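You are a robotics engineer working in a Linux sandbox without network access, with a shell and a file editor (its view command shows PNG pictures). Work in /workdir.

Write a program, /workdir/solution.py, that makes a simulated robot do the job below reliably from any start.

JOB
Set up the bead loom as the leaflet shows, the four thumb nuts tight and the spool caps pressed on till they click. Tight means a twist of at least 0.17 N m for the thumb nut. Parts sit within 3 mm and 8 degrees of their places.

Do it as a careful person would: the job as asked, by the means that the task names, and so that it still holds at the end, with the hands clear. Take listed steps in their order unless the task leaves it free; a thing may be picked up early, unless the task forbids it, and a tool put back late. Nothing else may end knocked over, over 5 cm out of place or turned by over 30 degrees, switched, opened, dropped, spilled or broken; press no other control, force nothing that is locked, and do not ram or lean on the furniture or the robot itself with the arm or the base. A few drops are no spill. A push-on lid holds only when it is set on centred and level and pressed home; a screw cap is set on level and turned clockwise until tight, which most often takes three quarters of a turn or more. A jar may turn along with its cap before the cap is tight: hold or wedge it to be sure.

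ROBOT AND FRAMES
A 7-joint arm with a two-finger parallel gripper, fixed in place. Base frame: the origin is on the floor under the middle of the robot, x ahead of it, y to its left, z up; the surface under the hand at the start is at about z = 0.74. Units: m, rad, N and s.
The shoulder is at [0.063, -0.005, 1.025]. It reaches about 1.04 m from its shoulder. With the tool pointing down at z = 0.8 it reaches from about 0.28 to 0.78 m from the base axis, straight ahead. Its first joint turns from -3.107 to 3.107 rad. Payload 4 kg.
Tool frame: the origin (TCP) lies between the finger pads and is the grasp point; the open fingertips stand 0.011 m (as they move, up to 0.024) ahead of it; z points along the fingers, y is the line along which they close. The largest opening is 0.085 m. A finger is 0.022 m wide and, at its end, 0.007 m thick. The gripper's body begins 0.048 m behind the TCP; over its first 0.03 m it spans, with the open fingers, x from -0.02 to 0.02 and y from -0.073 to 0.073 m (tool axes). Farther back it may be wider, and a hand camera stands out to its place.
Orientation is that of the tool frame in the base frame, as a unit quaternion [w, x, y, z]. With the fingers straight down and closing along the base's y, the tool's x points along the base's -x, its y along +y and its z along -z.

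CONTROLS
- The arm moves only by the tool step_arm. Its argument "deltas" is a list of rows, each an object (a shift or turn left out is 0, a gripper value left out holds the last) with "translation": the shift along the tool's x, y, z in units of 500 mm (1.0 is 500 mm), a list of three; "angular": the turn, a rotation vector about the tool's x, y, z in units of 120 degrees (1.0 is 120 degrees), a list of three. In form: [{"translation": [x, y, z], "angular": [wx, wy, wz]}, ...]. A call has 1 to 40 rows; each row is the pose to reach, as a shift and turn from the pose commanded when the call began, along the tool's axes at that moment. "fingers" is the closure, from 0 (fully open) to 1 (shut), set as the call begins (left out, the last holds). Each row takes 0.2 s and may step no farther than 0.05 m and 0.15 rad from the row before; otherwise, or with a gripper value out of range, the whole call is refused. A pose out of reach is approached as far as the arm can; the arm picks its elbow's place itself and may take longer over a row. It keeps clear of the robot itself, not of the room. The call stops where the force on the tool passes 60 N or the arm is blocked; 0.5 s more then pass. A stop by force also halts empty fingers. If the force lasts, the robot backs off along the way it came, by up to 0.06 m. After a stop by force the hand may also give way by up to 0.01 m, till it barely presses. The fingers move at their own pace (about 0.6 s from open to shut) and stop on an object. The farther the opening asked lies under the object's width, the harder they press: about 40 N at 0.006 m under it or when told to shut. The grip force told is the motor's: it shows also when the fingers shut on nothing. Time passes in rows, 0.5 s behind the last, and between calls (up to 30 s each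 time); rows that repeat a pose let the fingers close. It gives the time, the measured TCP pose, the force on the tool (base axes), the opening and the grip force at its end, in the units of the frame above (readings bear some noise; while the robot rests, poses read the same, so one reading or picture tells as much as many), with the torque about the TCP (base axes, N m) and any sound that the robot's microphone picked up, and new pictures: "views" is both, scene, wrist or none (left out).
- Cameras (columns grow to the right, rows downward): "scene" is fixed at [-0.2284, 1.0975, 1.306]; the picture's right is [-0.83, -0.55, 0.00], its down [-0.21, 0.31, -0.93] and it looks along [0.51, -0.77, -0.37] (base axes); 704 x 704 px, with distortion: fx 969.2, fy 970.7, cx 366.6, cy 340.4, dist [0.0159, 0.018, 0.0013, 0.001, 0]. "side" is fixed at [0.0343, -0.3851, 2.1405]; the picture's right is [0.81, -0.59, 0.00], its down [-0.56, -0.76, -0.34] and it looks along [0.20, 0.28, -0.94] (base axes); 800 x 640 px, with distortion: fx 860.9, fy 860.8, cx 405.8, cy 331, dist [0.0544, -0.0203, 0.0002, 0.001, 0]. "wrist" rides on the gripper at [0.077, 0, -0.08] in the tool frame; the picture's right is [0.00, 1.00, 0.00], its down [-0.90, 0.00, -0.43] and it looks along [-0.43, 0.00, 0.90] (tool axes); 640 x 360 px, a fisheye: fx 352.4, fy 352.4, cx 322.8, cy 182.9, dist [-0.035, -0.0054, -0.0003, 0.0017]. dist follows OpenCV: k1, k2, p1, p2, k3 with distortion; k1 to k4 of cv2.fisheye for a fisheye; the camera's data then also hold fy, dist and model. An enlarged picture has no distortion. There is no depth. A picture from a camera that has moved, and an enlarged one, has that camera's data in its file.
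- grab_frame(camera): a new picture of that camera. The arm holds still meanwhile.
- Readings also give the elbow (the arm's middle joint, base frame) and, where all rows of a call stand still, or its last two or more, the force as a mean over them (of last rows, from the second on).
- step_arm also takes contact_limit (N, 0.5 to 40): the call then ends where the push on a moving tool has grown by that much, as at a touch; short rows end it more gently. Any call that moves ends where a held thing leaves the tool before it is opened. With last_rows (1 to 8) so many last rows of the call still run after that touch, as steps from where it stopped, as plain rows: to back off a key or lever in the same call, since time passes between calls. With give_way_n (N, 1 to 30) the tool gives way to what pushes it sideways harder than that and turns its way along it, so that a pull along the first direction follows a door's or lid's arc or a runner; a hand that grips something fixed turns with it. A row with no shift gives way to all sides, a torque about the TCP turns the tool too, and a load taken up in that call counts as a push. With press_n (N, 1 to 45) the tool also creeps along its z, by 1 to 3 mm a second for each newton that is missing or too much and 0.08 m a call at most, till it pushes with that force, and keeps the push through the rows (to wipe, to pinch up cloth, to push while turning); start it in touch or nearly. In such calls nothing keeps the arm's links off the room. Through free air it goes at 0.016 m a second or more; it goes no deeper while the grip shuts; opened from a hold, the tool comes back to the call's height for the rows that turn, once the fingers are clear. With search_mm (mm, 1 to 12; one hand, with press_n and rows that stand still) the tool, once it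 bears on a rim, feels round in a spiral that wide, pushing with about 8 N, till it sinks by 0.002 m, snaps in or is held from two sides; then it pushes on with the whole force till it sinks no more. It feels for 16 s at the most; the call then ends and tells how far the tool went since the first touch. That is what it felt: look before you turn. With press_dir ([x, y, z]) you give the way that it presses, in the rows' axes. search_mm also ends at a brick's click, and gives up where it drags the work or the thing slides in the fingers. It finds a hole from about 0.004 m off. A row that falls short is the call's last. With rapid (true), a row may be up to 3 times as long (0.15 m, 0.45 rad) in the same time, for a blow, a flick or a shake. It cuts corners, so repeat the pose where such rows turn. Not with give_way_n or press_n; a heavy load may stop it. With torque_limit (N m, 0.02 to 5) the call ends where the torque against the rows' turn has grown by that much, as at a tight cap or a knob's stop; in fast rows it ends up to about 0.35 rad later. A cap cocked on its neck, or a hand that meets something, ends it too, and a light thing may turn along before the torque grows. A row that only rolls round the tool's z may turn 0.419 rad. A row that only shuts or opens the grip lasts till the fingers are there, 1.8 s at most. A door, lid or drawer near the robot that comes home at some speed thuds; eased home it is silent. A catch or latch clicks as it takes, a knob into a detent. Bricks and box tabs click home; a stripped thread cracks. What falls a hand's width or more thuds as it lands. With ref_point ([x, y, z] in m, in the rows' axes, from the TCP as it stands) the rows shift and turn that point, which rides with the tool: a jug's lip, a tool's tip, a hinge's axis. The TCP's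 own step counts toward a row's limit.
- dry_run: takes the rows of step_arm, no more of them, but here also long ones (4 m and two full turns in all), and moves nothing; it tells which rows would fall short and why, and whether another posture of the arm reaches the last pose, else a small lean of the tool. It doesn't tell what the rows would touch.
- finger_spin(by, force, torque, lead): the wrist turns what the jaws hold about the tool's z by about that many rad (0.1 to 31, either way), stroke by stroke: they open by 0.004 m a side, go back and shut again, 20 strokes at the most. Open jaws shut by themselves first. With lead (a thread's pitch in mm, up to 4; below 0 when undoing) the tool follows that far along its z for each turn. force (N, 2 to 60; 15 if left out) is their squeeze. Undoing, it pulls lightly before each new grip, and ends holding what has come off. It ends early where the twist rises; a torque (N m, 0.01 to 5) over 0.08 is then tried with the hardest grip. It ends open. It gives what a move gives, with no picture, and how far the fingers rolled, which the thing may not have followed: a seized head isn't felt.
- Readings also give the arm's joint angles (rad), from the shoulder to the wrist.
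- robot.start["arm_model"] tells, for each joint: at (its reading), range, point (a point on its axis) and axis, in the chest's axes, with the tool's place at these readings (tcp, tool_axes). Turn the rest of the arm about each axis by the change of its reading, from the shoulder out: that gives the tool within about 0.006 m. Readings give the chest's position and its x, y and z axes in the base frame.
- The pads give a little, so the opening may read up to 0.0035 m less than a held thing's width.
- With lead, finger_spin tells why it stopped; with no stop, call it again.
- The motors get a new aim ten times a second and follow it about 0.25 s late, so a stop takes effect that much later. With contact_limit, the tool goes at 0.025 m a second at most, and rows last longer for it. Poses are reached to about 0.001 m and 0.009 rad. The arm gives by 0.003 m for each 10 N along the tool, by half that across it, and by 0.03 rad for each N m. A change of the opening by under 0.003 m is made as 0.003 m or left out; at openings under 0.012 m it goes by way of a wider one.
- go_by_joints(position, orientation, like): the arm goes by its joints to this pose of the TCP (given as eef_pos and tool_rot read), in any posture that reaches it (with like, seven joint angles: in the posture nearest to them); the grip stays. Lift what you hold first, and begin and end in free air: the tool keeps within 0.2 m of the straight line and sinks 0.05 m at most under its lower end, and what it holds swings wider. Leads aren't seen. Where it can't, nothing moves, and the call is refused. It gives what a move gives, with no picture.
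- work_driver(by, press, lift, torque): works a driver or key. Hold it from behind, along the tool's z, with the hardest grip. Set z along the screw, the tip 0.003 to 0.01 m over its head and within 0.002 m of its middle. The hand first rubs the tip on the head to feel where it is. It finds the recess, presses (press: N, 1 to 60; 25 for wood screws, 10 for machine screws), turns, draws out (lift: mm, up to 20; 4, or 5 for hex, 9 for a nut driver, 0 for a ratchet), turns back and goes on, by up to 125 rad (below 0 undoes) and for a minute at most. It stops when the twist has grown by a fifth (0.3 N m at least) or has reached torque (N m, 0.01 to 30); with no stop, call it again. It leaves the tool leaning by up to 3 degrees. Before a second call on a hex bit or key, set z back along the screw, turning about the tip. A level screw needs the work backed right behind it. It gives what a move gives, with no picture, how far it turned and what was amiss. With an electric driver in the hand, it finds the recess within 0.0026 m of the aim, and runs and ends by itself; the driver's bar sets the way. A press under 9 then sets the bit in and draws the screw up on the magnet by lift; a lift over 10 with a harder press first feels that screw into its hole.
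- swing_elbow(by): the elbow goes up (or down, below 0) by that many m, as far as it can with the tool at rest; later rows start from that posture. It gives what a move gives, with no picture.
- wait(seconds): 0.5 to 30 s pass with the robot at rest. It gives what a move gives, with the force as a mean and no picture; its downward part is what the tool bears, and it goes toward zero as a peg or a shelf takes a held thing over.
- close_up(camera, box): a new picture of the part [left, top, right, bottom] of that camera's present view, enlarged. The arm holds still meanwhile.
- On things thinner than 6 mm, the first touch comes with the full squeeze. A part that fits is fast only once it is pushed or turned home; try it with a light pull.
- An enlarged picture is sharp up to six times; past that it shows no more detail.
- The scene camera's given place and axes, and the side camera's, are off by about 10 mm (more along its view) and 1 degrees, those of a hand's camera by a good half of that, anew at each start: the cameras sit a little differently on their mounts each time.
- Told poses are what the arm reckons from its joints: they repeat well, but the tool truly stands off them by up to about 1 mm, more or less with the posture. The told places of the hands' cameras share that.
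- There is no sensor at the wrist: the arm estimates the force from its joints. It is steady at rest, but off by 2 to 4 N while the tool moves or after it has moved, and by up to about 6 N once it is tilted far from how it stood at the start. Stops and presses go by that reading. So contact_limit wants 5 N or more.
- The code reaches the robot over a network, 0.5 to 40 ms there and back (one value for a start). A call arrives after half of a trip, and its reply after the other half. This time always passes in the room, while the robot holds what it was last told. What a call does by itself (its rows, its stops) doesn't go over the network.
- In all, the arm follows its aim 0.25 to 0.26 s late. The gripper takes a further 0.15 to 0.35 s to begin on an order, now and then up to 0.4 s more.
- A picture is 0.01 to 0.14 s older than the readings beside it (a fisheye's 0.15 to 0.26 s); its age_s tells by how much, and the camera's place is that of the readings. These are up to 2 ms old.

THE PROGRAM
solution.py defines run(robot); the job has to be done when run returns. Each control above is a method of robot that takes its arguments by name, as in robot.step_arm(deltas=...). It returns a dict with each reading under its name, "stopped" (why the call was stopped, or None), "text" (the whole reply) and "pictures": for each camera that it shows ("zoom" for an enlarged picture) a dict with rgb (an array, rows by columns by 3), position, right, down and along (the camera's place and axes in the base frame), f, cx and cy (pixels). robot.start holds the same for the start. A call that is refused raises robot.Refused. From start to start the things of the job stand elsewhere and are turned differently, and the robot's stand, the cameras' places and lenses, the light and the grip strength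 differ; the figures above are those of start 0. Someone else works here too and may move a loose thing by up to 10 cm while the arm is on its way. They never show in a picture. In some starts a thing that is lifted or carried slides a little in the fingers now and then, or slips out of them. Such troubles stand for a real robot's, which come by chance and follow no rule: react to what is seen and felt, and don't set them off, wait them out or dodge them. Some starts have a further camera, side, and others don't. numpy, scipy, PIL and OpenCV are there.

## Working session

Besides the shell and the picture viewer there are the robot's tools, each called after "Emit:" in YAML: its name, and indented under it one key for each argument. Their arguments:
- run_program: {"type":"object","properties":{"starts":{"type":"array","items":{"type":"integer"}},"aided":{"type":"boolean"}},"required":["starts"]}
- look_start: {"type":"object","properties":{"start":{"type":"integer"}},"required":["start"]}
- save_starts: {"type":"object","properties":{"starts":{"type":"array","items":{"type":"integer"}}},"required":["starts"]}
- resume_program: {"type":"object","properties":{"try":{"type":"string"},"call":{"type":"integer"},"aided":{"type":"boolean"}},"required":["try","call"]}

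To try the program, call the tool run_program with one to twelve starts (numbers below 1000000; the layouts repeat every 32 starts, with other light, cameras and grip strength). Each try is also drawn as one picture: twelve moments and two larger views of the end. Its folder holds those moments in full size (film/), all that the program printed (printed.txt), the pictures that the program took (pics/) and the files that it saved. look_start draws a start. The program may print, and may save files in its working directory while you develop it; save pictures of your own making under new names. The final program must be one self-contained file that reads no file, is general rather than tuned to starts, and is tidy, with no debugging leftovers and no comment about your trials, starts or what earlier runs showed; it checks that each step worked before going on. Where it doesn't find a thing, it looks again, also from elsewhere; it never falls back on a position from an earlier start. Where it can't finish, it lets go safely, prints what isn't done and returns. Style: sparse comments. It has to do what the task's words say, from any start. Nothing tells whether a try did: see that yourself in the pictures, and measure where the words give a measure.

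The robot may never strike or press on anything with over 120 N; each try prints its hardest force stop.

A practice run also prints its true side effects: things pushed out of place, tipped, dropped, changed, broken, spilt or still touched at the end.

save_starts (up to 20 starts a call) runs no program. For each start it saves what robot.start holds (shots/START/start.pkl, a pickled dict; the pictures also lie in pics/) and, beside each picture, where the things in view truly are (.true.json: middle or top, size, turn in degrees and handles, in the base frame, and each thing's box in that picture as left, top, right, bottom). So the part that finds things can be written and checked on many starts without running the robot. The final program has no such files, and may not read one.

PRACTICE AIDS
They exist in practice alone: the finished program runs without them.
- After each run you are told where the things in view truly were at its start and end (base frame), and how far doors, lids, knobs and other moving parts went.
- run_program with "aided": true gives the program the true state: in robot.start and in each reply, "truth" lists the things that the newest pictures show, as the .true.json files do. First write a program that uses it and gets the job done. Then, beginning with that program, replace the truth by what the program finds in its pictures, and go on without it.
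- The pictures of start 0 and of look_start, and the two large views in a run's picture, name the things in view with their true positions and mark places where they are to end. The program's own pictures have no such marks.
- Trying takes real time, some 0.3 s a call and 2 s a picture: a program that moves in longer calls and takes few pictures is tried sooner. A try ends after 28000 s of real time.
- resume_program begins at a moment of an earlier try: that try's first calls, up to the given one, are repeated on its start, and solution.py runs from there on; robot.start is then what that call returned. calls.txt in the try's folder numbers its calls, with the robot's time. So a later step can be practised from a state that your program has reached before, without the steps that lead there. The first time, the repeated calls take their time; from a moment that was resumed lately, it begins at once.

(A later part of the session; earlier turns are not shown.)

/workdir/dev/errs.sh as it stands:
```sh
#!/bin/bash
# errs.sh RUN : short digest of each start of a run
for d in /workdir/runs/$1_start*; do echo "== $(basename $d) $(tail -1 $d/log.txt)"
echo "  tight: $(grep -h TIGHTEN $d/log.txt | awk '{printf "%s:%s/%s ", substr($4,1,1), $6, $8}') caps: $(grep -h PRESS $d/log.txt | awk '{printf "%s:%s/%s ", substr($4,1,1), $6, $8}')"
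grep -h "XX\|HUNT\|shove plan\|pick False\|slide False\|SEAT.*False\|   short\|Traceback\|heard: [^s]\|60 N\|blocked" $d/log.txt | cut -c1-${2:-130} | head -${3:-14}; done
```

Emit:
run_program:
  starts: [117,118,119,120,121,125,126,127]

```text
start 117: the program ran to its end; ended at 2041 s after 1487 calls; force stops 0; side effects: none; picture: runs/047_start117/film.png
truly, at the start (base frame, m): loom bed middle [0.541, -0.057, 0.791], turned -7.0 degrees; loom cheek middle [0.667, 0.4, 0.77], turned 1.0 degrees; loom cheek middle [0.681, 0.314, 0.779], turned 168.0 degrees; loom cheek middle [0.608, 0.341, 0.779], turned -150.0 degrees; loom cheek middle [0.69, 0.27, 0.779], turned -166.0 degrees; warp roller middle [0.547, 0.284, 0.76], turned 180.0 degrees; spring bridge middle [0.665, -0.335, 0.757], turned -180.0 degrees; black thread spool middle [0.406, -0.308, 0.765], turned 90.0 degrees; teal seed bead tin middle [0.386, 0.184, 0.756], turned -102.0 degrees; warp roller middle [0.493, 0.285, 0.76], turned 180.0 degrees; spring bridge middle [0.543, -0.2, 0.748], turned -77.0 degrees; white thread spool middle [0.473, -0.439, 0.765], turned 135.0 degrees; red seed bead tin middle [0.442, 0.293, 0.76], turned -104.0 degrees; thumb nut middle [0.507, -0.316, 0.757], turned -152.0 degrees; thumb nut middle [0.553, -0.291, 0.757], turned 10.0 degrees; thumb nut middle [0.547, -0.376, 0.757], turned 152.0 degrees
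truly, at the end (base frame, m): loom bed middle [0.537, -0.055, 0.791], turned -7.0 degrees; loom cheek middle [0.655, -0.121, 0.789], turned -8.0 degrees; loom cheek middle [0.407, -0.088, 0.789], turned 173.0 degrees; loom cheek middle [0.668, -0.021, 0.789], turned -7.0 degrees; loom cheek middle [0.42, 0.011, 0.789], turned 173.0 degrees; warp roller middle [0.401, -0.037, 0.807], turned 173.0 degrees; spring bridge middle [0.423, -0.041, 0.827], turned -7.0 degrees; black thread spool middle [0.508, -0.009, 0.78], turned 130.0 degrees; teal seed bead tin middle [0.497, -0.086, 0.77], turned -112.0 degrees; warp roller middle [0.673, -0.072, 0.807], turned 173.0 degrees; spring bridge middle [0.651, -0.068, 0.827], turned -8.0 degrees; white thread spool middle [0.578, -0.018, 0.78], turned 179.0 degrees; red seed bead tin middle [0.569, -0.096, 0.77], turned -154.0 degrees; thumb nut middle [0.43, 0.01, 0.839], turned -128.0 degrees; thumb nut middle [0.417, -0.09, 0.839], turned 12.0 degrees; thumb nut middle [0.658, -0.02, 0.839], turned -176.0 degrees
Looking again: the cheek slipped out of the fingers.
Looking again: no free way.
The loom is set up.

start 118: the program ran to its end; ended at 2021 s after 1436 calls; force stops 0; side effects: none; picture: runs/047_start118/film.png
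truly, at the start (base frame, m): loom bed middle [0.515, 0.037, 0.791], turned -96.0 degrees; loom cheek middle [0.487, 0.474, 0.748], turned -59.0 degrees; loom cheek middle [0.635, 0.163, 0.77], turned 83.0 degrees; loom cheek middle [0.5, 0.374, 0.779], turned -120.0 degrees; loom cheek middle [0.608, 0.332, 0.77], turned 82.0 degrees; warp roller middle [0.43, 0.339, 0.76], turned 176.0 degrees; spring bridge middle [0.54, -0.374, 0.757], turned 165.0 degrees; black thread spool middle [0.353, -0.342, 0.765], turned -86.0 degrees; teal seed bead tin middle [0.308, 0.455, 0.758], turned -179.0 degrees; warp roller middle [0.376, 0.344, 0.76], turned 176.0 degrees; spring bridge middle [0.509, -0.216, 0.757], turned -176.0 degrees; white thread spool middle [0.385, -0.154, 0.753], turned -178.0 degrees; red seed bead tin middle [0.319, 0.324, 0.76], turned 148.0 degrees; thumb nut middle [0.454, -0.203, 0.757], turned 90.0 degrees; thumb nut middle [0.454, -0.258, 0.757], turned 90.0 degrees; thumb nut middle [0.442, -0.302, 0.757], turned 173.0 degrees
truly, at the end (base frame, m): loom bed middle [0.516, 0.035, 0.791], turned -95.0 degrees; loom cheek middle [0.578, 0.155, 0.789], turned 84.0 degrees; loom cheek middle [0.454, -0.084, 0.789], turned -96.0 degrees; loom cheek middle [0.553, -0.094, 0.789], turned -95.0 degrees; loom cheek middle [0.478, 0.164, 0.789], turned 85.0 degrees; warp roller middle [0.529, 0.172, 0.807], turned 84.0 degrees; spring bridge middle [0.527, 0.149, 0.827], turned -96.0 degrees; black thread spool middle [0.561, 0.067, 0.78], turned 4.0 degrees; teal seed bead tin middle [0.484, 0.074, 0.77], turned 137.0 degrees; warp roller middle [0.503, -0.101, 0.807], turned 85.0 degrees; spring bridge middle [0.505, -0.08, 0.827], turned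 -96.0 degrees; white thread spool middle [0.555, -0.004, 0.78], turned -59.0 degrees; red seed bead tin middle [0.477, 0.003, 0.77], turned 139.0 degrees; thumb nut middle [0.455, -0.074, 0.839], turned 93.0 degrees; thumb nut middle [0.576, 0.145, 0.839], turned 138.0 degrees; thumb nut middle [0.477, 0.155, 0.839], turned -131.0 degrees
Looking again: the white spool is not where it was.
The loom is set up.

start 119: the program ran to its end; ended at 2504 s after 1770 calls; force stops 0; side effects: none; picture: runs/047_start119/film.png
truly, at the start (base frame, m): loom bed middle [0.562, 0.03, 0.791], turned -91.0 degrees; loom cheek middle [0.545, 0.484, 0.749], turned 160.0 degrees; loom cheek middle [0.551, 0.365, 0.779], turned 24.0 degrees; loom cheek middle [0.471, 0.482, 0.748], turned 166.0 degrees; loom cheek middle [0.662, 0.295, 0.77], turned -90.0 degrees; warp roller middle [0.447, 0.34, 0.76], turned -180.0 degrees; spring bridge middle [0.305, -0.296, 0.757], turned -86.0 degrees; black thread spool middle [0.586, -0.28, 0.765], turned -91.0 degrees; teal seed bead tin middle [0.338, 0.446, 0.758], turned -97.0 degrees; warp roller middle [0.393, 0.34, 0.76], turned -180.0 degrees; spring bridge middle [0.514, -0.296, 0.757], turned 178.0 degrees; white thread spool middle [0.398, -0.253, 0.765], turned 88.0 degrees; red seed bead tin middle [0.309, 0.286, 0.76], turned -60.0 degrees; thumb nut middle [0.459, -0.323, 0.757], turned -146.0 degrees; thumb nut middle [0.412, -0.15, 0.748], turned -116.0 degrees; thumb nut middle [0.403, -0.122, 0.748], turned 25.0 degrees
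truly, at the end (base frame, m): loom bed middle [0.562, 0.029, 0.791], turned -91.0 degrees; loom cheek middle [0.615, 0.153, 0.789], turned 88.0 degrees; loom cheek middle [0.51, -0.095, 0.789], turned -91.0 degrees; loom cheek middle [0.516, 0.155, 0.789], turned 89.0 degrees; loom cheek middle [0.61, -0.096, 0.789], turned -91.0 degrees; warp roller middle [0.565, 0.166, 0.807], turned 89.0 degrees; spring bridge middle [0.565, 0.144, 0.827], turned -91.0 degrees; black thread spool middle [0.606, 0.065, 0.78], turned -21.0 degrees; teal seed bead tin middle [0.528, 0.066, 0.77], turned -144.0 degrees; warp roller middle [0.56, -0.107, 0.807], turned 89.0 degrees; spring bridge middle [0.561, -0.086, 0.827], turned -91.0 degrees; white thread spool middle [0.604, -0.007, 0.78], turned 164.0 degrees; red seed bead tin middle [0.526, -0.006, 0.77], turned -153.0 degrees; thumb nut middle [0.51, -0.084, 0.839], turned -131.0 degrees; thumb nut middle [0.61, -0.087, 0.839], turned -158.0 degrees; thumb nut middle [0.515, 0.145, 0.839], turned 79.0 degrees
Looking again: the cheek slipped out of the fingers.
Looking again: the thumb nut slipped out of the fingers.
Looking again: the thumb nut is not where it was.
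Looking again: the thumb nut slipped out of the fingers.
The loom is set up.

start 120: the program ran to its end; ended at 2041 s after 1583 calls; force stops 0; side effects: none; picture: runs/047_start120/film.png
truly, at the start (base frame, m): loom bed middle [0.404, -0.058, 0.791], turned -155.0 degrees; loom cheek middle [0.441, 0.286, 0.779], turned -87.0 degrees; loom cheek middle [0.499, 0.289, 0.779], turned 93.0 degrees; loom cheek middle [0.356, 0.333, 0.779], turned 146.0 degrees; loom cheek middle [0.517, 0.163, 0.779], turned -11.0 degrees; warp roller middle [0.422, 0.165, 0.76], turned -9.0 degrees; spring bridge middle [0.535, -0.384, 0.757], turned -173.0 degrees; black thread spool middle [0.326, -0.482, 0.765], turned 34.0 degrees; teal seed bead tin middle [0.25, 0.194, 0.76], turned 173.0 degrees; warp roller middle [0.33, 0.235, 0.76], turned -177.0 degrees; spring bridge middle [0.456, -0.384, 0.757], turned -133.0 degrees; white thread spool middle [0.289, -0.281, 0.753], turned 10.0 degrees; red seed bead tin middle [0.268, 0.319, 0.76], turned -115.0 degrees; thumb nut middle [0.459, -0.3, 0.757], turned 20.0 degrees; thumb nut middle [0.371, -0.393, 0.757], turned 15.0 degrees; thumb nut middle [0.464, -0.243, 0.748], turned -21.0 degrees
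truly, at the end (base frame, m): loom bed middle [0.402, -0.058, 0.791], turned -155.0 degrees; loom cheek middle [0.31, -0.157, 0.789], turned -155.0 degrees; loom cheek middle [0.537, -0.051, 0.789], turned 25.0 degrees; loom cheek middle [0.268, -0.066, 0.789], turned -155.0 degrees; loom cheek middle [0.494, 0.04, 0.789], turned 25.0 degrees; warp roller middle [0.278, -0.116, 0.807], turned -155.0 degrees; spring bridge middle [0.506, -0.01, 0.827], turned -155.0 degrees; black thread spool middle [0.453, -0.081, 0.78], turned 92.0 degrees; teal seed bead tin middle [0.419, -0.011, 0.77], turned 127.0 degrees; warp roller middle [0.526, 0.001, 0.807], turned 25.0 degrees; spring bridge middle [0.298, -0.106, 0.827], turned -155.0 degrees; white thread spool middle [0.387, -0.112, 0.78], turned 133.0 degrees; red seed bead tin middle [0.355, -0.041, 0.77], turned 178.0 degrees; thumb nut middle [0.277, -0.062, 0.839], turned 24.0 degrees; thumb nut middle [0.485, 0.036, 0.839], turned 50.0 degrees; thumb nut middle [0.527, -0.055, 0.839], turned -14.0 degrees
The loom is set up.

start 121: the program ran to its end; ended at 2199 s after 1586 calls; force stops 0; side effects: none; picture: runs/047_start121/film.png
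truly, at the start (base frame, m): loom bed middle [0.443, -0.017, 0.791], turned -179.0 degrees; loom cheek middle [0.276, 0.154, 0.748], turned 117.0 degrees; loom cheek middle [0.538, 0.338, 0.779], turned -94.0 degrees; loom cheek middle [0.316, 0.382, 0.779], turned -92.0 degrees; loom cheek middle [0.594, 0.155, 0.77], turned 143.0 degrees; warp roller middle [0.447, 0.29, 0.76], turned -180.0 degrees; spring bridge middle [0.59, -0.407, 0.757], turned 133.0 degrees; black thread spool middle [0.314, -0.42, 0.765], turned -162.0 degrees; teal seed bead tin middle [0.453, 0.402, 0.756], turned 5.0 degrees; warp roller middle [0.393, 0.29, 0.76], turned -180.0 degrees; spring bridge middle [0.511, -0.335, 0.757], turned -180.0 degrees; white thread spool middle [0.395, -0.262, 0.765], turned -161.0 degrees; red seed bead tin middle [0.344, 0.303, 0.76], turned -69.0 degrees; thumb nut middle [0.466, -0.185, 0.748], turned 49.0 degrees; thumb nut middle [0.519, -0.215, 0.751], turned 110.0 degrees; thumb nut middle [0.456, -0.353, 0.757], turned 102.0 degrees
truly, at the end (base frame, m): loom bed middle [0.442, -0.016, 0.791], turned -180.0 degrees; loom cheek middle [0.567, -0.065, 0.789], turned 0.0 degrees; loom cheek middle [0.317, -0.067, 0.789], turned -179.0 degrees; loom cheek middle [0.316, 0.033, 0.789], turned -180.0 degrees; loom cheek middle [0.567, 0.035, 0.789], turned 0.0 degrees; warp roller middle [0.579, -0.014, 0.807], turned 0.0 degrees; spring bridge middle [0.557, -0.016, 0.827], turned 0.0 degrees; black thread spool middle [0.479, -0.058, 0.78], turned -111.0 degrees; teal seed bead tin middle [0.477, 0.021, 0.77], turned -82.0 degrees; warp roller middle [0.305, -0.017, 0.807], turned -179.0 degrees; spring bridge middle [0.327, -0.018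, 0.827], turned -180.0 degrees; white thread spool middle [0.406, -0.058, 0.78], turned -131.0 degrees; red seed bead tin middle [0.405, 0.019, 0.77], turned -116.0 degrees; thumb nut middle [0.326, 0.033, 0.839], turned 69.0 degrees; thumb nut middle [0.557, -0.065, 0.839], turned 77.0 degrees; thumb nut middle [0.556, 0.035, 0.839], turned 173.0 degrees
Looking again: the roller slipped out of the fingers.
Looking again: the bridge slipped out of the fingers.
Looking again: the thumb nut slipped out of the fingers.
The loom is set up.

start 125: the program ran to its end; ended at 2330 s after 1750 calls; force stops 0; side effects: none; picture: runs/047_start125/film.png
truly, at the start (base frame, m): loom bed middle [0.46, -0.102, 0.791], turned 168.0 degrees; loom cheek middle [0.507, 0.33, 0.779], turned 56.0 degrees; loom cheek middle [0.686, 0.285, 0.77], turned 25.0 degrees; loom cheek middle [0.574, 0.33, 0.779], turned 138.0 degrees; loom cheek middle [0.629, 0.133, 0.77], turned -102.0 degrees; warp roller middle [0.467, 0.166, 0.76], turned -48.0 degrees; spring bridge middle [0.57, -0.385, 0.757], turned -179.0 degrees; black thread spool middle [0.359, -0.411, 0.765], turned 65.0 degrees; teal seed bead tin middle [0.336, 0.138, 0.757], turned -152.0 degrees; warp roller middle [0.384, 0.246, 0.76], turned 178.0 degrees; spring bridge middle [0.516, -0.386, 0.757], turned -179.0 degrees; white thread spool middle [0.599, -0.486, 0.765], turned 78.0 degrees; red seed bead tin middle [0.322, 0.281, 0.76], turned -122.0 degrees; thumb nut middle [0.495, -0.272, 0.749], turned -167.0 degrees; thumb nut middle [0.412, -0.286, 0.757], turned -52.0 degrees; thumb nut middle [0.473, -0.319, 0.757], turned -13.0 degrees
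truly, at the end (base frame, m): loom bed middle [0.46, -0.101, 0.791], turned 168.0 degrees; loom cheek middle [0.572, -0.176, 0.789], turned -12.0 degrees; loom cheek middle [0.593, -0.078, 0.789], turned -12.0 degrees; loom cheek middle [0.328, -0.123, 0.789], turned 168.0 degrees; loom cheek middle [0.349, -0.025, 0.789], turned 168.0 degrees; warp roller middle [0.327, -0.072, 0.807], turned 168.0 degrees; spring bridge middle [0.573, -0.124, 0.827], turned 168.0 degrees; black thread spool middle [0.487, -0.149, 0.78], turned 104.0 degrees; teal seed bead tin middle [0.504, -0.073, 0.77], turned -64.0 degrees; warp roller middle [0.595, -0.129, 0.807], turned -12.0 degrees; spring bridge middle [0.348, -0.077, 0.827], turned 168.0 degrees; white thread spool middle [0.417, -0.134, 0.78], turned 27.0 degrees; red seed bead tin middle [0.433, -0.058, 0.77], turned -175.0 degrees; thumb nut middle [0.562, -0.173, 0.839], turned -106.0 degrees; thumb nut middle [0.337, -0.126, 0.839], turned -165.0 degrees; thumb nut middle [0.358, -0.028, 0.839], turned 3.0 degrees
Looking again: the cheek slipped out of the fingers.
Looking again: the thumb nut slipped out of the fingers.
Looking again: the white spool slipped out of the fingers.
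The loom is set up.

start 126: the program ran to its end; ended at 2990 s after 2133 calls; force stops 0; side effects: none; picture: runs/047_start126/film.png
truly, at the start (base frame, m): loom bed middle [0.551, -0.003, 0.791], turned 163.0 degrees; loom cheek middle [0.609, 0.296, 0.779], turned 85.0 degrees; loom cheek middle [0.665, 0.385, 0.779], turned 90.0 degrees; loom cheek middle [0.447, 0.207, 0.753], turned -127.0 degrees; loom cheek middle [0.668, 0.272, 0.779], turned -133.0 degrees; warp roller middle [0.547, 0.34, 0.76], turned 180.0 degrees; spring bridge middle [0.669, -0.272, 0.757], turned 166.0 degrees; black thread spool middle [0.459, -0.281, 0.765], turned -118.0 degrees; teal seed bead tin middle [0.385, 0.309, 0.756], turned 6.0 degrees; warp roller middle [0.49, 0.285, 0.76], turned -8.0 degrees; spring bridge middle [0.611, -0.285, 0.757], turned 180.0 degrees; white thread spool middle [0.371, -0.244, 0.753], turned -89.0 degrees; red seed bead tin middle [0.388, 0.42, 0.756], turned -81.0 degrees; thumb nut middle [0.509, -0.202, 0.757], turned 179.0 degrees; thumb nut middle [0.571, -0.167, 0.748], turned -6.0 degrees; thumb nut middle [0.532, -0.254, 0.757], turned 139.0 degrees
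truly, at the end (base frame, m): loom bed middle [0.55, 0.0, 0.791], turned 162.0 degrees; loom cheek middle [0.685, 0.009, 0.789], turned -18.0 degrees; loom cheek middle [0.654, -0.086, 0.789], turned -18.0 degrees; loom cheek middle [0.447, 0.086, 0.789], turned 162.0 degrees; loom cheek middle [0.416, -0.009, 0.789], turned 162.0 degrees; warp roller middle [0.681, -0.041, 0.807], turned 162.0 degrees; spring bridge middle [0.66, -0.035, 0.827], turned -18.0 degrees; black thread spool middle [0.572, -0.051, 0.78], turned -88.0 degrees; teal seed bead tin middle [0.596, 0.023, 0.77], turned -166.0 degrees; warp roller middle [0.421, 0.041, 0.807], turned -18.0 degrees; spring bridge middle [0.441, 0.035, 0.827], turned -18.0 degrees; white thread spool middle [0.503, -0.029, 0.78], turned 119.0 degrees; red seed bead tin middle [0.528, 0.045, 0.77], turned 109.0 degrees; thumb nut middle [0.425, -0.012, 0.839], turned -168.0 degrees; thumb nut middle [0.675, 0.012, 0.839], turned 81.0 degrees; thumb nut middle [0.644, -0.083, 0.839], turned 144.0 degrees
Looking again: the cheek slipped out of the fingers.
Looking again: the cheek slipped out of the fingers.
Looking again: the cheek came down too soon.
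Looking again: the cheek slipped out of the fingers.
Looking again: the cheek slipped out of the fingers.
Looking again: the roller slipped out of the fingers.
The loom is set up.

start 127: the program ran to its end; ended at 2326 s after 1656 calls; force stops 0; side effects: none; picture: runs/047_start127/film.png
truly, at the start (base frame, m): loom bed middle [0.391, 0.136, 0.791], turned 45.0 degrees; loom cheek middle [0.251, 0.554, 0.77], turned -143.0 degrees; loom cheek middle [0.515, 0.485, 0.779], turned 90.0 degrees; loom cheek middle [0.457, 0.395, 0.779], turned 90.0 degrees; loom cheek middle [0.543, 0.384, 0.779], turned 97.0 degrees; warp roller middle [0.397, 0.44, 0.76], turned -180.0 degrees; spring bridge middle [0.538, -0.167, 0.757], turned 28.0 degrees; black thread spool middle [0.254, -0.2, 0.765], turned -168.0 degrees; teal seed bead tin middle [0.465, 0.539, 0.76], turned 180.0 degrees; warp roller middle [0.343, 0.44, 0.76], turned -180.0 degrees; spring bridge middle [0.461, -0.185, 0.757], turned -180.0 degrees; white thread spool middle [0.308, -0.322, 0.753], turned 179.0 degrees; red seed bead tin middle [0.264, 0.428, 0.76], turned -39.0 degrees; thumb nut middle [0.399, -0.065, 0.748], turned -16.0 degrees; thumb nut middle [0.404, -0.157, 0.757], turned 90.0 degrees; thumb nut middle [0.404, -0.212, 0.757], turned 90.0 degrees
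truly, at the end (base frame, m): loom bed middle [0.39, 0.138, 0.791], turned 45.0 degrees; loom cheek middle [0.337, 0.015, 0.789], turned -135.0 degrees; loom cheek middle [0.267, 0.085, 0.789], turned -135.0 degrees; loom cheek middle [0.444, 0.261, 0.789], turned 45.0 degrees; loom cheek middle [0.514, 0.191, 0.789], turned 45.0 degrees; warp roller middle [0.294, 0.042, 0.807], turned 45.0 degrees; spring bridge middle [0.309, 0.057, 0.827], turned 45.0 degrees; black thread spool middle [0.335, 0.142, 0.78], turned -95.0 degrees; teal seed bead tin middle [0.39, 0.088, 0.77], turned 143.0 degrees; warp roller middle [0.488, 0.234, 0.807], turned 45.0 degrees; spring bridge middle [0.472, 0.219, 0.827], turned -135.0 degrees; white thread spool middle [0.386, 0.193, 0.78], turned -120.0 degrees; red seed bead tin middle [0.442, 0.138, 0.77], turned -82.0 degrees; thumb nut middle [0.273, 0.092, 0.839], turned -93.0 degrees; thumb nut middle [0.344, 0.021, 0.839], turned 96.0 degrees; thumb nut middle [0.436, 0.254, 0.839], turned 146.0 degrees
Looking again: the cheek slipped out of the fingers.
Looking again: the cheek slipped out of the fingers.
Looking again: a move fell short.
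Looking again: a move fell short.
Looking again: a move fell short.
Looking again: a move fell short.
Looking again: a move fell short.
Looking again: a move fell short.
Looking again: a move fell short.
Looking again: a move fell short.
Looking again: a move fell short.
Looking again: a move fell short.
Looking again: a move fell short.
Looking again: a move fell short.
Looking again: the white spool slipped out of the fingers.
Looking again: no white spool is in sight.
The loom is set up.
```

```bash
cd /workdir; dev/errs.sh 047 150 22
```

```text
== 047_start117 1487 2040 cpu 235
  tight: T:0.350/-0.5 T:0.288/-0.3 T:0.309/-0.4 T:0.324/-0.5  caps: T:1/-0.5 T:2/-0.1 
72 106 XX slip at (560.4 101.0 833.3) front 340
72 106 XX watch_hold Trouble('the cheek slipped out of the fingers')
1282 1746 XX pick Trouble('no free way')
== 047_start118 1436 2021 cpu 190
  tight: T:0.242/0.7 T:0.370/0.9 T:0.232/0.6 T:0.256/0.4  caps: T:1/0.9 T:2/0.3 
60 57 HUNT teal tin 36 None (308.6 453.5 757.3) tilt 31 sup 0.69
1133 1582 HUNT white spool 2 0.80 None
1133 1582 XX inspect Trouble('the white spool is not where it was')
1193 1650 HUNT teal tin 36 0.40 (308.6 453.8 756.7) tilt 30 sup 0.71
== 047_start119 1770 2504 cpu 326
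  tight: T:0.344/0.6 T:0.380/0.4 T:0.340/0.3 T:0.361/0.6  caps: T:1/0.6 T:2/0.6 
19 18    short (-4.4 -1.0 -3.1)(0.3 -0.1 -0.2) (-0.4 0.5 0.5 1.0 -0.3 1.6 1.8)
71 106 XX slip at (547.7 362.8 837.2) front 242
71 106 XX watch_hold Trouble('the cheek slipped out of the fingers')
131 167 HUNT spool cap 36 0.50 (334.6 -152.1 747.5) tilt 178 sup 0.59
464 730 XX slip at (527.7 -174.9 831.5) front 242
464 730 XX watch_hold Trouble('the thumb nut slipped out of the fingers')
539 832 pick False lean 1 fit w 38.4/25.8 F 0.1 q3 0.38
739 1090 HUNT thumb nut 2 0.82 None
739 1090 XX inspect Trouble('the thumb nut is not where it was')
1230 1763 XX slip at (486.3 -237.3 804.9) front 242
1230 1763 XX watch_hold Trouble('the thumb nut slipped out of the fingers')
1256 1795    short (42.2 26.9 3.2)(-0.2 -0.1 54.0) (-0.5 0.6 1.1 1.0 -0.6 1.7 -0.3)
== 047_start120 1583 2041 cpu 151
  tight: F:0.054/1.3 T:0.268/-0.1 T:0.243/-0.9 T:0.339/-0.4 F:0.209/-0.5 F:0.194/-0.4 T:0.378/-0.5  caps: T:1/0.3 T:2/0.3 
== 047_start121 1586 2199 cpu 238
  tight: T:0.380/0.3 T:0.300/0.5 T:0.384/0.9 T:0.358/1.0  caps: T:1/0.2 T:2/-0.1 
226 346 XX slip at (447.6 291.6 802.2) front 242
226 346 XX watch_hold Trouble('the roller slipped out of the fingers')
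248 368    short (-5.0 -0.8 -2.0)(0.3 0.1 -0.5) (-0.5 0.6 0.4 0.8 -0.2 1.7 1.7)
294 440 HUNT roller 2 0.59 (447.8 290.6 760.1) tilt 90 sup 0.59
361 545 XX slip at (512.0 -334.5 801.4) front 242
361 545 XX watch_hold Trouble('the bridge slipped out of the fingers')
498 740 XX slip at (511.7 -214.6 815.7) front 242
498 740 XX watch_hold Trouble('the thumb nut slipped out of the fingers')
== 047_start125 1750 2330 cpu 262
  tight: T:0.388/-0.3 T:0.312/-0.0 T:0.456/0.5 F:0.136/-0.0 F:0.220/-0.0 T:0.453/0.2  caps: T:1/-0.6 T:2/1.3 
73 115 XX slip at (514.5 311.5 832.0) front 240
73 115 XX watch_hold Trouble('the cheek slipped out of the fingers')
784 1098 XX slip at (466.9 -259.6 809.9) front 240
784 1098 XX watch_hold Trouble('the thumb nut slipped out of the fingers')
1469 1931 XX slip at (434.7 -195.0 820.0) front 240
1469 1931 XX watch_hold Trouble('the white spool slipped out of the fingers')
== 047_start126 2133 2990 cpu 524
  tight: F:0.203/0.2 T:0.284/0.2 F:0.228/0.4 T:0.246/0.3 T:0.300/0.7 T:0.314/0.5  caps: T:1/0.0 T:2/-0.1 
19 16    short (-4.8 -1.4 -1.3)(0.3 -0.0 -0.3) (-0.5 0.5 0.5 1.0 -0.3 1.6 1.8)
102 149 XX slip at (489.7 48.7 851.4) front 342
102 149 XX watch_hold Trouble('the cheek slipped out of the fingers')
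192 288 XX slip at (657.8 -63.6 924.7) front 342
192 288 XX watch_hold Trouble('the cheek slipped out of the fingers')
387 611 XX set_down Trouble('the cheek came down too soon')
453 684 HUNT cheek 36 None (726.3 -150.9 747.4) tilt 90 sup 0.71
453 684 HUNT white spool 36 None (371.9 -244.4 752.6) tilt 89 sup 0.70
496 774 XX slip at (719.4 -15.0 881.1) front 342
496 774 XX watch_hold Trouble('the cheek slipped out of the fingers')
558 837 HUNT cheek 36 None (736.7 -42.8 760.8) tilt 90 sup 0.68
589 915 XX slip at (693.4 151.7 804.9) front 342
589 915 XX watch_hold Trouble('the cheek slipped out of the fingers')
653 984 HUNT teal tin 36 0.49 (386.1 309.2 755.6) tilt 21 sup 0.61
804 1235 XX slip at (547.5 339.1 802.8) front 342
804 1235 XX watch_hold Trouble('the roller slipped out of the fingers')
== 047_start127 1656 2326 cpu 331
  tight: T:0.344/0.7 T:0.336/0.9 T:0.286/0.5 T:0.316/-0.3  caps: T:1/-0.1 T:2/0.1 
160 236 XX slip at (515.4 480.8 836.6) front 190
160 236 XX watch_hold Trouble('the cheek slipped out of the fingers')
233 347 XX slip at (516.9 478.6 836.9) front 190
233 347 XX watch_hold Trouble('the cheek slipped out of the fingers')
363 548 HUNT roller 2 0.58 (396.8 440.0 758.2) tilt 90 sup 0.56
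1248 1739    ! step_arm the forearm leant on something, up to 65 N | hardest press of base, trunk or arm so far: 52 N | stopped in row 3: the arm was 
1248 1739 XX set_down Trouble('a move fell short')
1251 1744    ! step_arm the forearm leant on something, up to 31 N | hardest press of base, trunk or arm so far: 52 N | stopped in row 6: the arm was 
1251 1744 XX set_down Trouble('a move fell short')
1254 1749    ! step_arm the forearm leant on something, up to 25 N | hardest press of base, trunk or arm so far: 52 N | stopped in row 6: the arm was 
1254 1749 XX set_down Trouble('a move fell short')
1256 1752    ! step_arm the forearm leant on something, up to 15 N | hardest press of base, trunk or arm so far: 52 N | stopped in row 6: the arm was 
1257 1753    ! step_arm the forearm leant on something, up to 53 N | hardest press of base, trunk or arm so far: 52 N | stopped in row 4: the arm was 
1257 1753 XX set_down Trouble('a move fell short')
1259 1755    ! step_arm the forearm leant on something, up to 38 N | hardest press of base, trunk or arm so far: 52 N | stopped in row 3: the arm was 
1260 1756    ! step_arm the forearm leant on something, up to 34 N | hardest press of base, trunk or arm so far: 52 N | stopped in row 3: the arm was 
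1260 1756 XX set_down Trouble('a move fell short')
1262 1759    ! step_arm the forearm leant on something, up to 33 N | hardest press of base, trunk or arm so far: 52 N | stopped in row 4: the arm was 
1263 1761    ! step_arm the forearm leant on something, up to 35 N | hardest press of base, trunk or arm so far: 52 N | stopped in row 4: the arm was 
1263 1761 XX set_down Trouble('a move fell short')
1266 1766    ! step_arm the forearm leant on something, up to 30 N | hardest press of base, trunk or arm so far: 52 N | stopped in row 7: the arm was 
1266 1766 XX set_down Trouble('a move fell short')
```

```bash
cd /workdir/runs/047_start127; awk '$1>=1225 && $1<=1345' log.txt | cut -c1-260 | grep -v "XX set_down" | head -60; sed -n '1240,1252p' calls.txt | cut -c1-260; ls film
```

```text
1226 1703    ! step_arm stopped in row 16: the force on the tool changed by as much as was asked F [-0.4, 1.3, 1.1] w 0.0255
1228 1704 held (-0.2 0.0 0.2)(0.0 -0.1 0.0) sup 0.84
1228 1704 slide True off (-0.8 0.3 0.8)(0.0 -0.0 0.1) F (-0.8 -1.5 1.2)
1234 1712 confirm black spool sup 0.72 col 0.24
1234 1712 bed (0.2 0.1 0.2)(-0.0 -0.0 0.0) sup 0.83
1234 1712 inspect black spool (335.4 142.4 780.7) tilt 0 moved (1.1 0.6 1.5) sup 0.72 SEAT (0.3 -0.3 0.6) True
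1234 1712 -- done black spool 12
1234 1712 -- done black spool 13
1239 1723 inspect white spool (309.0 -321.2 752.5) tilt 90 moved (0.7 0.7 -0.6) sup 0.76 
1245 1735 pick True lean 41 down w 25.5/26.5 F 27.2 q3 -0.04
1247 1736 held (-0.2 0.2 -0.4)(0.1 -0.4 0.1) sup 0.80
1248 1739    ! step_arm the forearm leant on something, up to 65 N | hardest press of base, trunk or arm so far: 52 N | stopped in row 3: the arm was blocked (forearm on something outside) F [0.7, -0.9, -2.0] w 0.0255
1249 1740    ! step_arm hardest press of base, trunk or arm so far: 52 N F [0.8, -0.9, -2.4] w 0.0255
1250 1742    ! step_arm hardest press of base, trunk or arm so far: 52 N F [-1.0, 0.4, -2.0] w 0.0255
1251 1744    ! step_arm the forearm leant on something, up to 31 N | hardest press of base, trunk or arm so far: 52 N | stopped in row 6: the arm was blocked (forearm on something outside) F [0.3, -2.4, -0.4] w 0.0255
1252 1745    ! step_arm hardest press of base, trunk or arm so far: 52 N F [0.4, -2.6, -0.5] w 0.0255
1253 1747    ! step_arm hardest press of base, trunk or arm so far: 52 N F [0.8, -0.1, -2.1] w 0.0255
1254 1749    ! step_arm the forearm leant on something, up to 25 N | hardest press of base, trunk or arm so far: 52 N | stopped in row 6: the arm was blocked (forearm on something outside) F [0.7, -1.5, -1.8] w 0.0255
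1255 1750    ! step_arm the forearm leant on something, up to 8 N | hardest press of base, trunk or arm so far: 52 N F [0.6, -1.6, -1.6] w 0.0255
1256 1752    ! step_arm the forearm leant on something, up to 15 N | hardest press of base, trunk or arm so far: 52 N | stopped in row 6: the arm was blocked F [2.0, -0.2, -2.8] w 0.0255
1257 1753    ! step_arm the forearm leant on something, up to 53 N | hardest press of base, trunk or arm so far: 52 N | stopped in row 4: the arm was blocked F [0.5, -2.0, -0.2] w 0.0255
1258 1754    ! step_arm the forearm leant on something, up to 28 N | hardest press of base, trunk or arm so far: 52 N F [0.4, -2.2, -0.1] w 0.0255
1259 1755    ! step_arm the forearm leant on something, up to 38 N | hardest press of base, trunk or arm so far: 52 N | stopped in row 3: the arm was blocked F [-1.1, 0.2, 0.8] w 0.0255
1260 1756    ! step_arm the forearm leant on something, up to 34 N | hardest press of base, trunk or arm so far: 52 N | stopped in row 3: the arm was blocked (forearm on something outside) F [-1.1, -0.6, -0.8] w 0.0255
1261 1757    ! step_arm the forearm leant on something, up to 28 N | hardest press of base, trunk or arm so far: 52 N F [-0.9, -0.8, -0.6] w 0.0255
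1262 1759    ! step_arm the forearm leant on something, up to 33 N | hardest press of base, trunk or arm so far: 52 N | stopped in row 4: the arm was blocked F [1.7, -0.1, -1.2] w 0.0255
1263 1761    ! step_arm the forearm leant on something, up to 35 N | hardest press of base, trunk or arm so far: 52 N | stopped in row 4: the arm was blocked (forearm on something outside) F [-0.1, -1.5, -1.5] w 0.0255
1264 1762    ! step_arm hardest press of base, trunk or arm so far: 52 N F [-0.2, -1.6, -1.6] w 0.0255
1265 1764    ! step_arm hardest press of base, trunk or arm so far: 52 N F [-1.5, -1.6, -1.0] w 0.0255
1266 1766    ! step_arm the forearm leant on something, up to 30 N | hardest press of base, trunk or arm so far: 52 N | stopped in row 7: the arm was blocked F [1.5, -0.8, -0.9] w 0.0255
1267 1767    ! step_arm hardest press of base, trunk or arm so far: 52 N F [1.5, -1.3, -1.1] w 0.0255
1268 1768    ! step_arm the forearm leant on something, up to 6 N | hardest press of base, trunk or arm so far: 52 N F [1.2, -0.5, -1.7] w 0.0255
1269 1770    ! step_arm the forearm leant on something, up to 45 N | hardest press of base, trunk or arm so far: 52 N | stopped in row 3: the arm was blocked F [1.3, -0.1, -0.5] w 0.0255
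1270 1771    ! step_arm the forearm leant on something, up to 8 N | hardest press of base, trunk or arm so far: 52 N F [1.5, -0.2, -0.2] w 0.0255
1271 1772    ! step_arm the forearm leant on something, up to 21 N | hardest press of base, trunk or arm so far: 52 N | stopped in row 2: the arm was blocked F [0.7, -1.5, -1.4] w 0.0255
1272 1773    ! step_arm the forearm leant on something, up to 76 N | hardest press of base, trunk or arm so far: 52 N | stopped in row 4: the arm was blocked F [0.8, -0.7, -1.8] w 0.0255
1273 1774    ! step_arm the forearm leant on something, up to 9 N | hardest press of base, trunk or arm so far: 52 N F [0.8, -0.8, -1.6] w 0.0255
1274 1775    ! step_arm the forearm leant on something, up to 28 N | hardest press of base, trunk or arm so far: 52 N | stopped in row 4: the arm was blocked F [0.4, -0.2, -0.9] w 0.0255
1275 1776    ! step_arm the forearm leant on something, up to 36 N | hardest press of base, trunk or arm so far: 52 N | stopped in row 3: the arm was blocked F [0.6, -0.3, -0.3] w 0.0255
1276 1778    ! step_arm the forearm leant on something, up to 6 N | hardest press of base, trunk or arm so far: 52 N F [0.7, 0.4, 0.1] w 0.0255
1277 1779    ! step_arm the forearm leant on something, up to 14 N | hardest press of base, trunk or arm so far: 52 N F [0.6, -1.1, -2.3] w 0.0255
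1278 1780    ! step_arm the forearm leant on something, up to 18 N | hardest press of base, trunk or arm so far: 52 N | stopped in row 2: the arm was blocked F [-0.1, -0.6, -2.0] w 0.0255
1279 1781    ! step_arm the forearm leant on something, up to 9 N | hardest press of base, trunk or arm so far: 52 N F [-0.1, -0.6, -2.0] w 0.0255
1280 1782    ! step_arm the forearm leant on something, up to 33 N | hardest press of base, trunk or arm so far: 52 N | stopped in row 1: the arm was blocked F [-0.3, -1.9, -1.8] w 0.0255
1281 1785    ! step_arm the forearm leant on something, up to 28 N | hardest press of base, trunk or arm so far: 52 N | stopped in row 5: the arm was blocked (forearm on something outside) F [0.0, -1.4, -1.1] w 0.0252
1282 1786    ! step_arm hardest press of base, trunk or arm so far: 52 N F [0.2, -1.4, -1.3] w 0.0192
1282 1786 XX slip at (380.5 -336.6 814.9) front 190
1282 1786 XX watch_hold Trouble('the white spool slipped out of the fingers')
1283 1787    ! step_arm hardest press of base, trunk or arm so far: 52 N F [0.1, -1.4, -1.4] w 0.0192
1284 1788    ! step_arm hardest press of base, trunk or arm so far: 52 N F [0.2, -1.3, -1.2] w 0.0273
1285 1790    ! step_arm hardest press of base, trunk or arm so far: 52 N F [1.3, -2.1, -2.5] w 0.0273
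1286 1794    ! step_arm hardest press of base, trunk or arm so far: 52 N F [-1.1, 1.2, -0.5] w 0.0851
1287 1797    ! step_arm hardest press of base, trunk or arm so far: 52 N F [-1.3, -0.1, 0.0] w 0.0851
1288 1798    ! step_arm hardest press of base, trunk or arm so far: 52 N F [0.1, 0.8, -0.6] w 0.0851
1289 1799    ! step_arm hardest press of base, trunk or arm so far: 52 N F [0.0, 0.8, -0.5] w 0.0851
1290 1801    ! go_by_joints hardest press of base, trunk or arm so far: 52 N F [-1.3, 1.8, -1.7] w 0.0851
1290 1801 unwind (1.1 0.8 -0.0 0.5 0.0 1.9 1.6)
1291 1802    ! step_arm hardest press of base, trunk or arm so far: 52 N F [-2.1, 1.8, -1.2] w 0.0851
1294 1804    ! step_arm hardest press of base, trunk or arm so far: 52 N F [-1.1, 0.8, -1.2] w 0.0851
1297 1806    ! step_arm hardest press of base, trunk or arm so far: 52 N F [-2.2, -0.1, -0.8] w 0.0851
1240 1728.9 s step_arm
1241 1728.9 s close_up
1242 1729.8 s step_arm
1243 1732.1 s step_arm
1244 1734.2 s step_arm
1245 1735.1 s step_arm
1246 1736.2 s step_arm
1247 1736.2 s close_up
1248 1738.7 s step_arm
1249 1739.8 s step_arm
1250 1741.5 s step_arm
1251 1744.2 s step_arm
1252 1745.3 s step_arm
00_0s.png
01_52s.png
02_137s.png
03_221s.png
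04_367s.png
05_590s.png
06_813s.png
07_1055s.png
08_1300s.png
09_1598s.png
10_1982s.png
11_2326s.png
```

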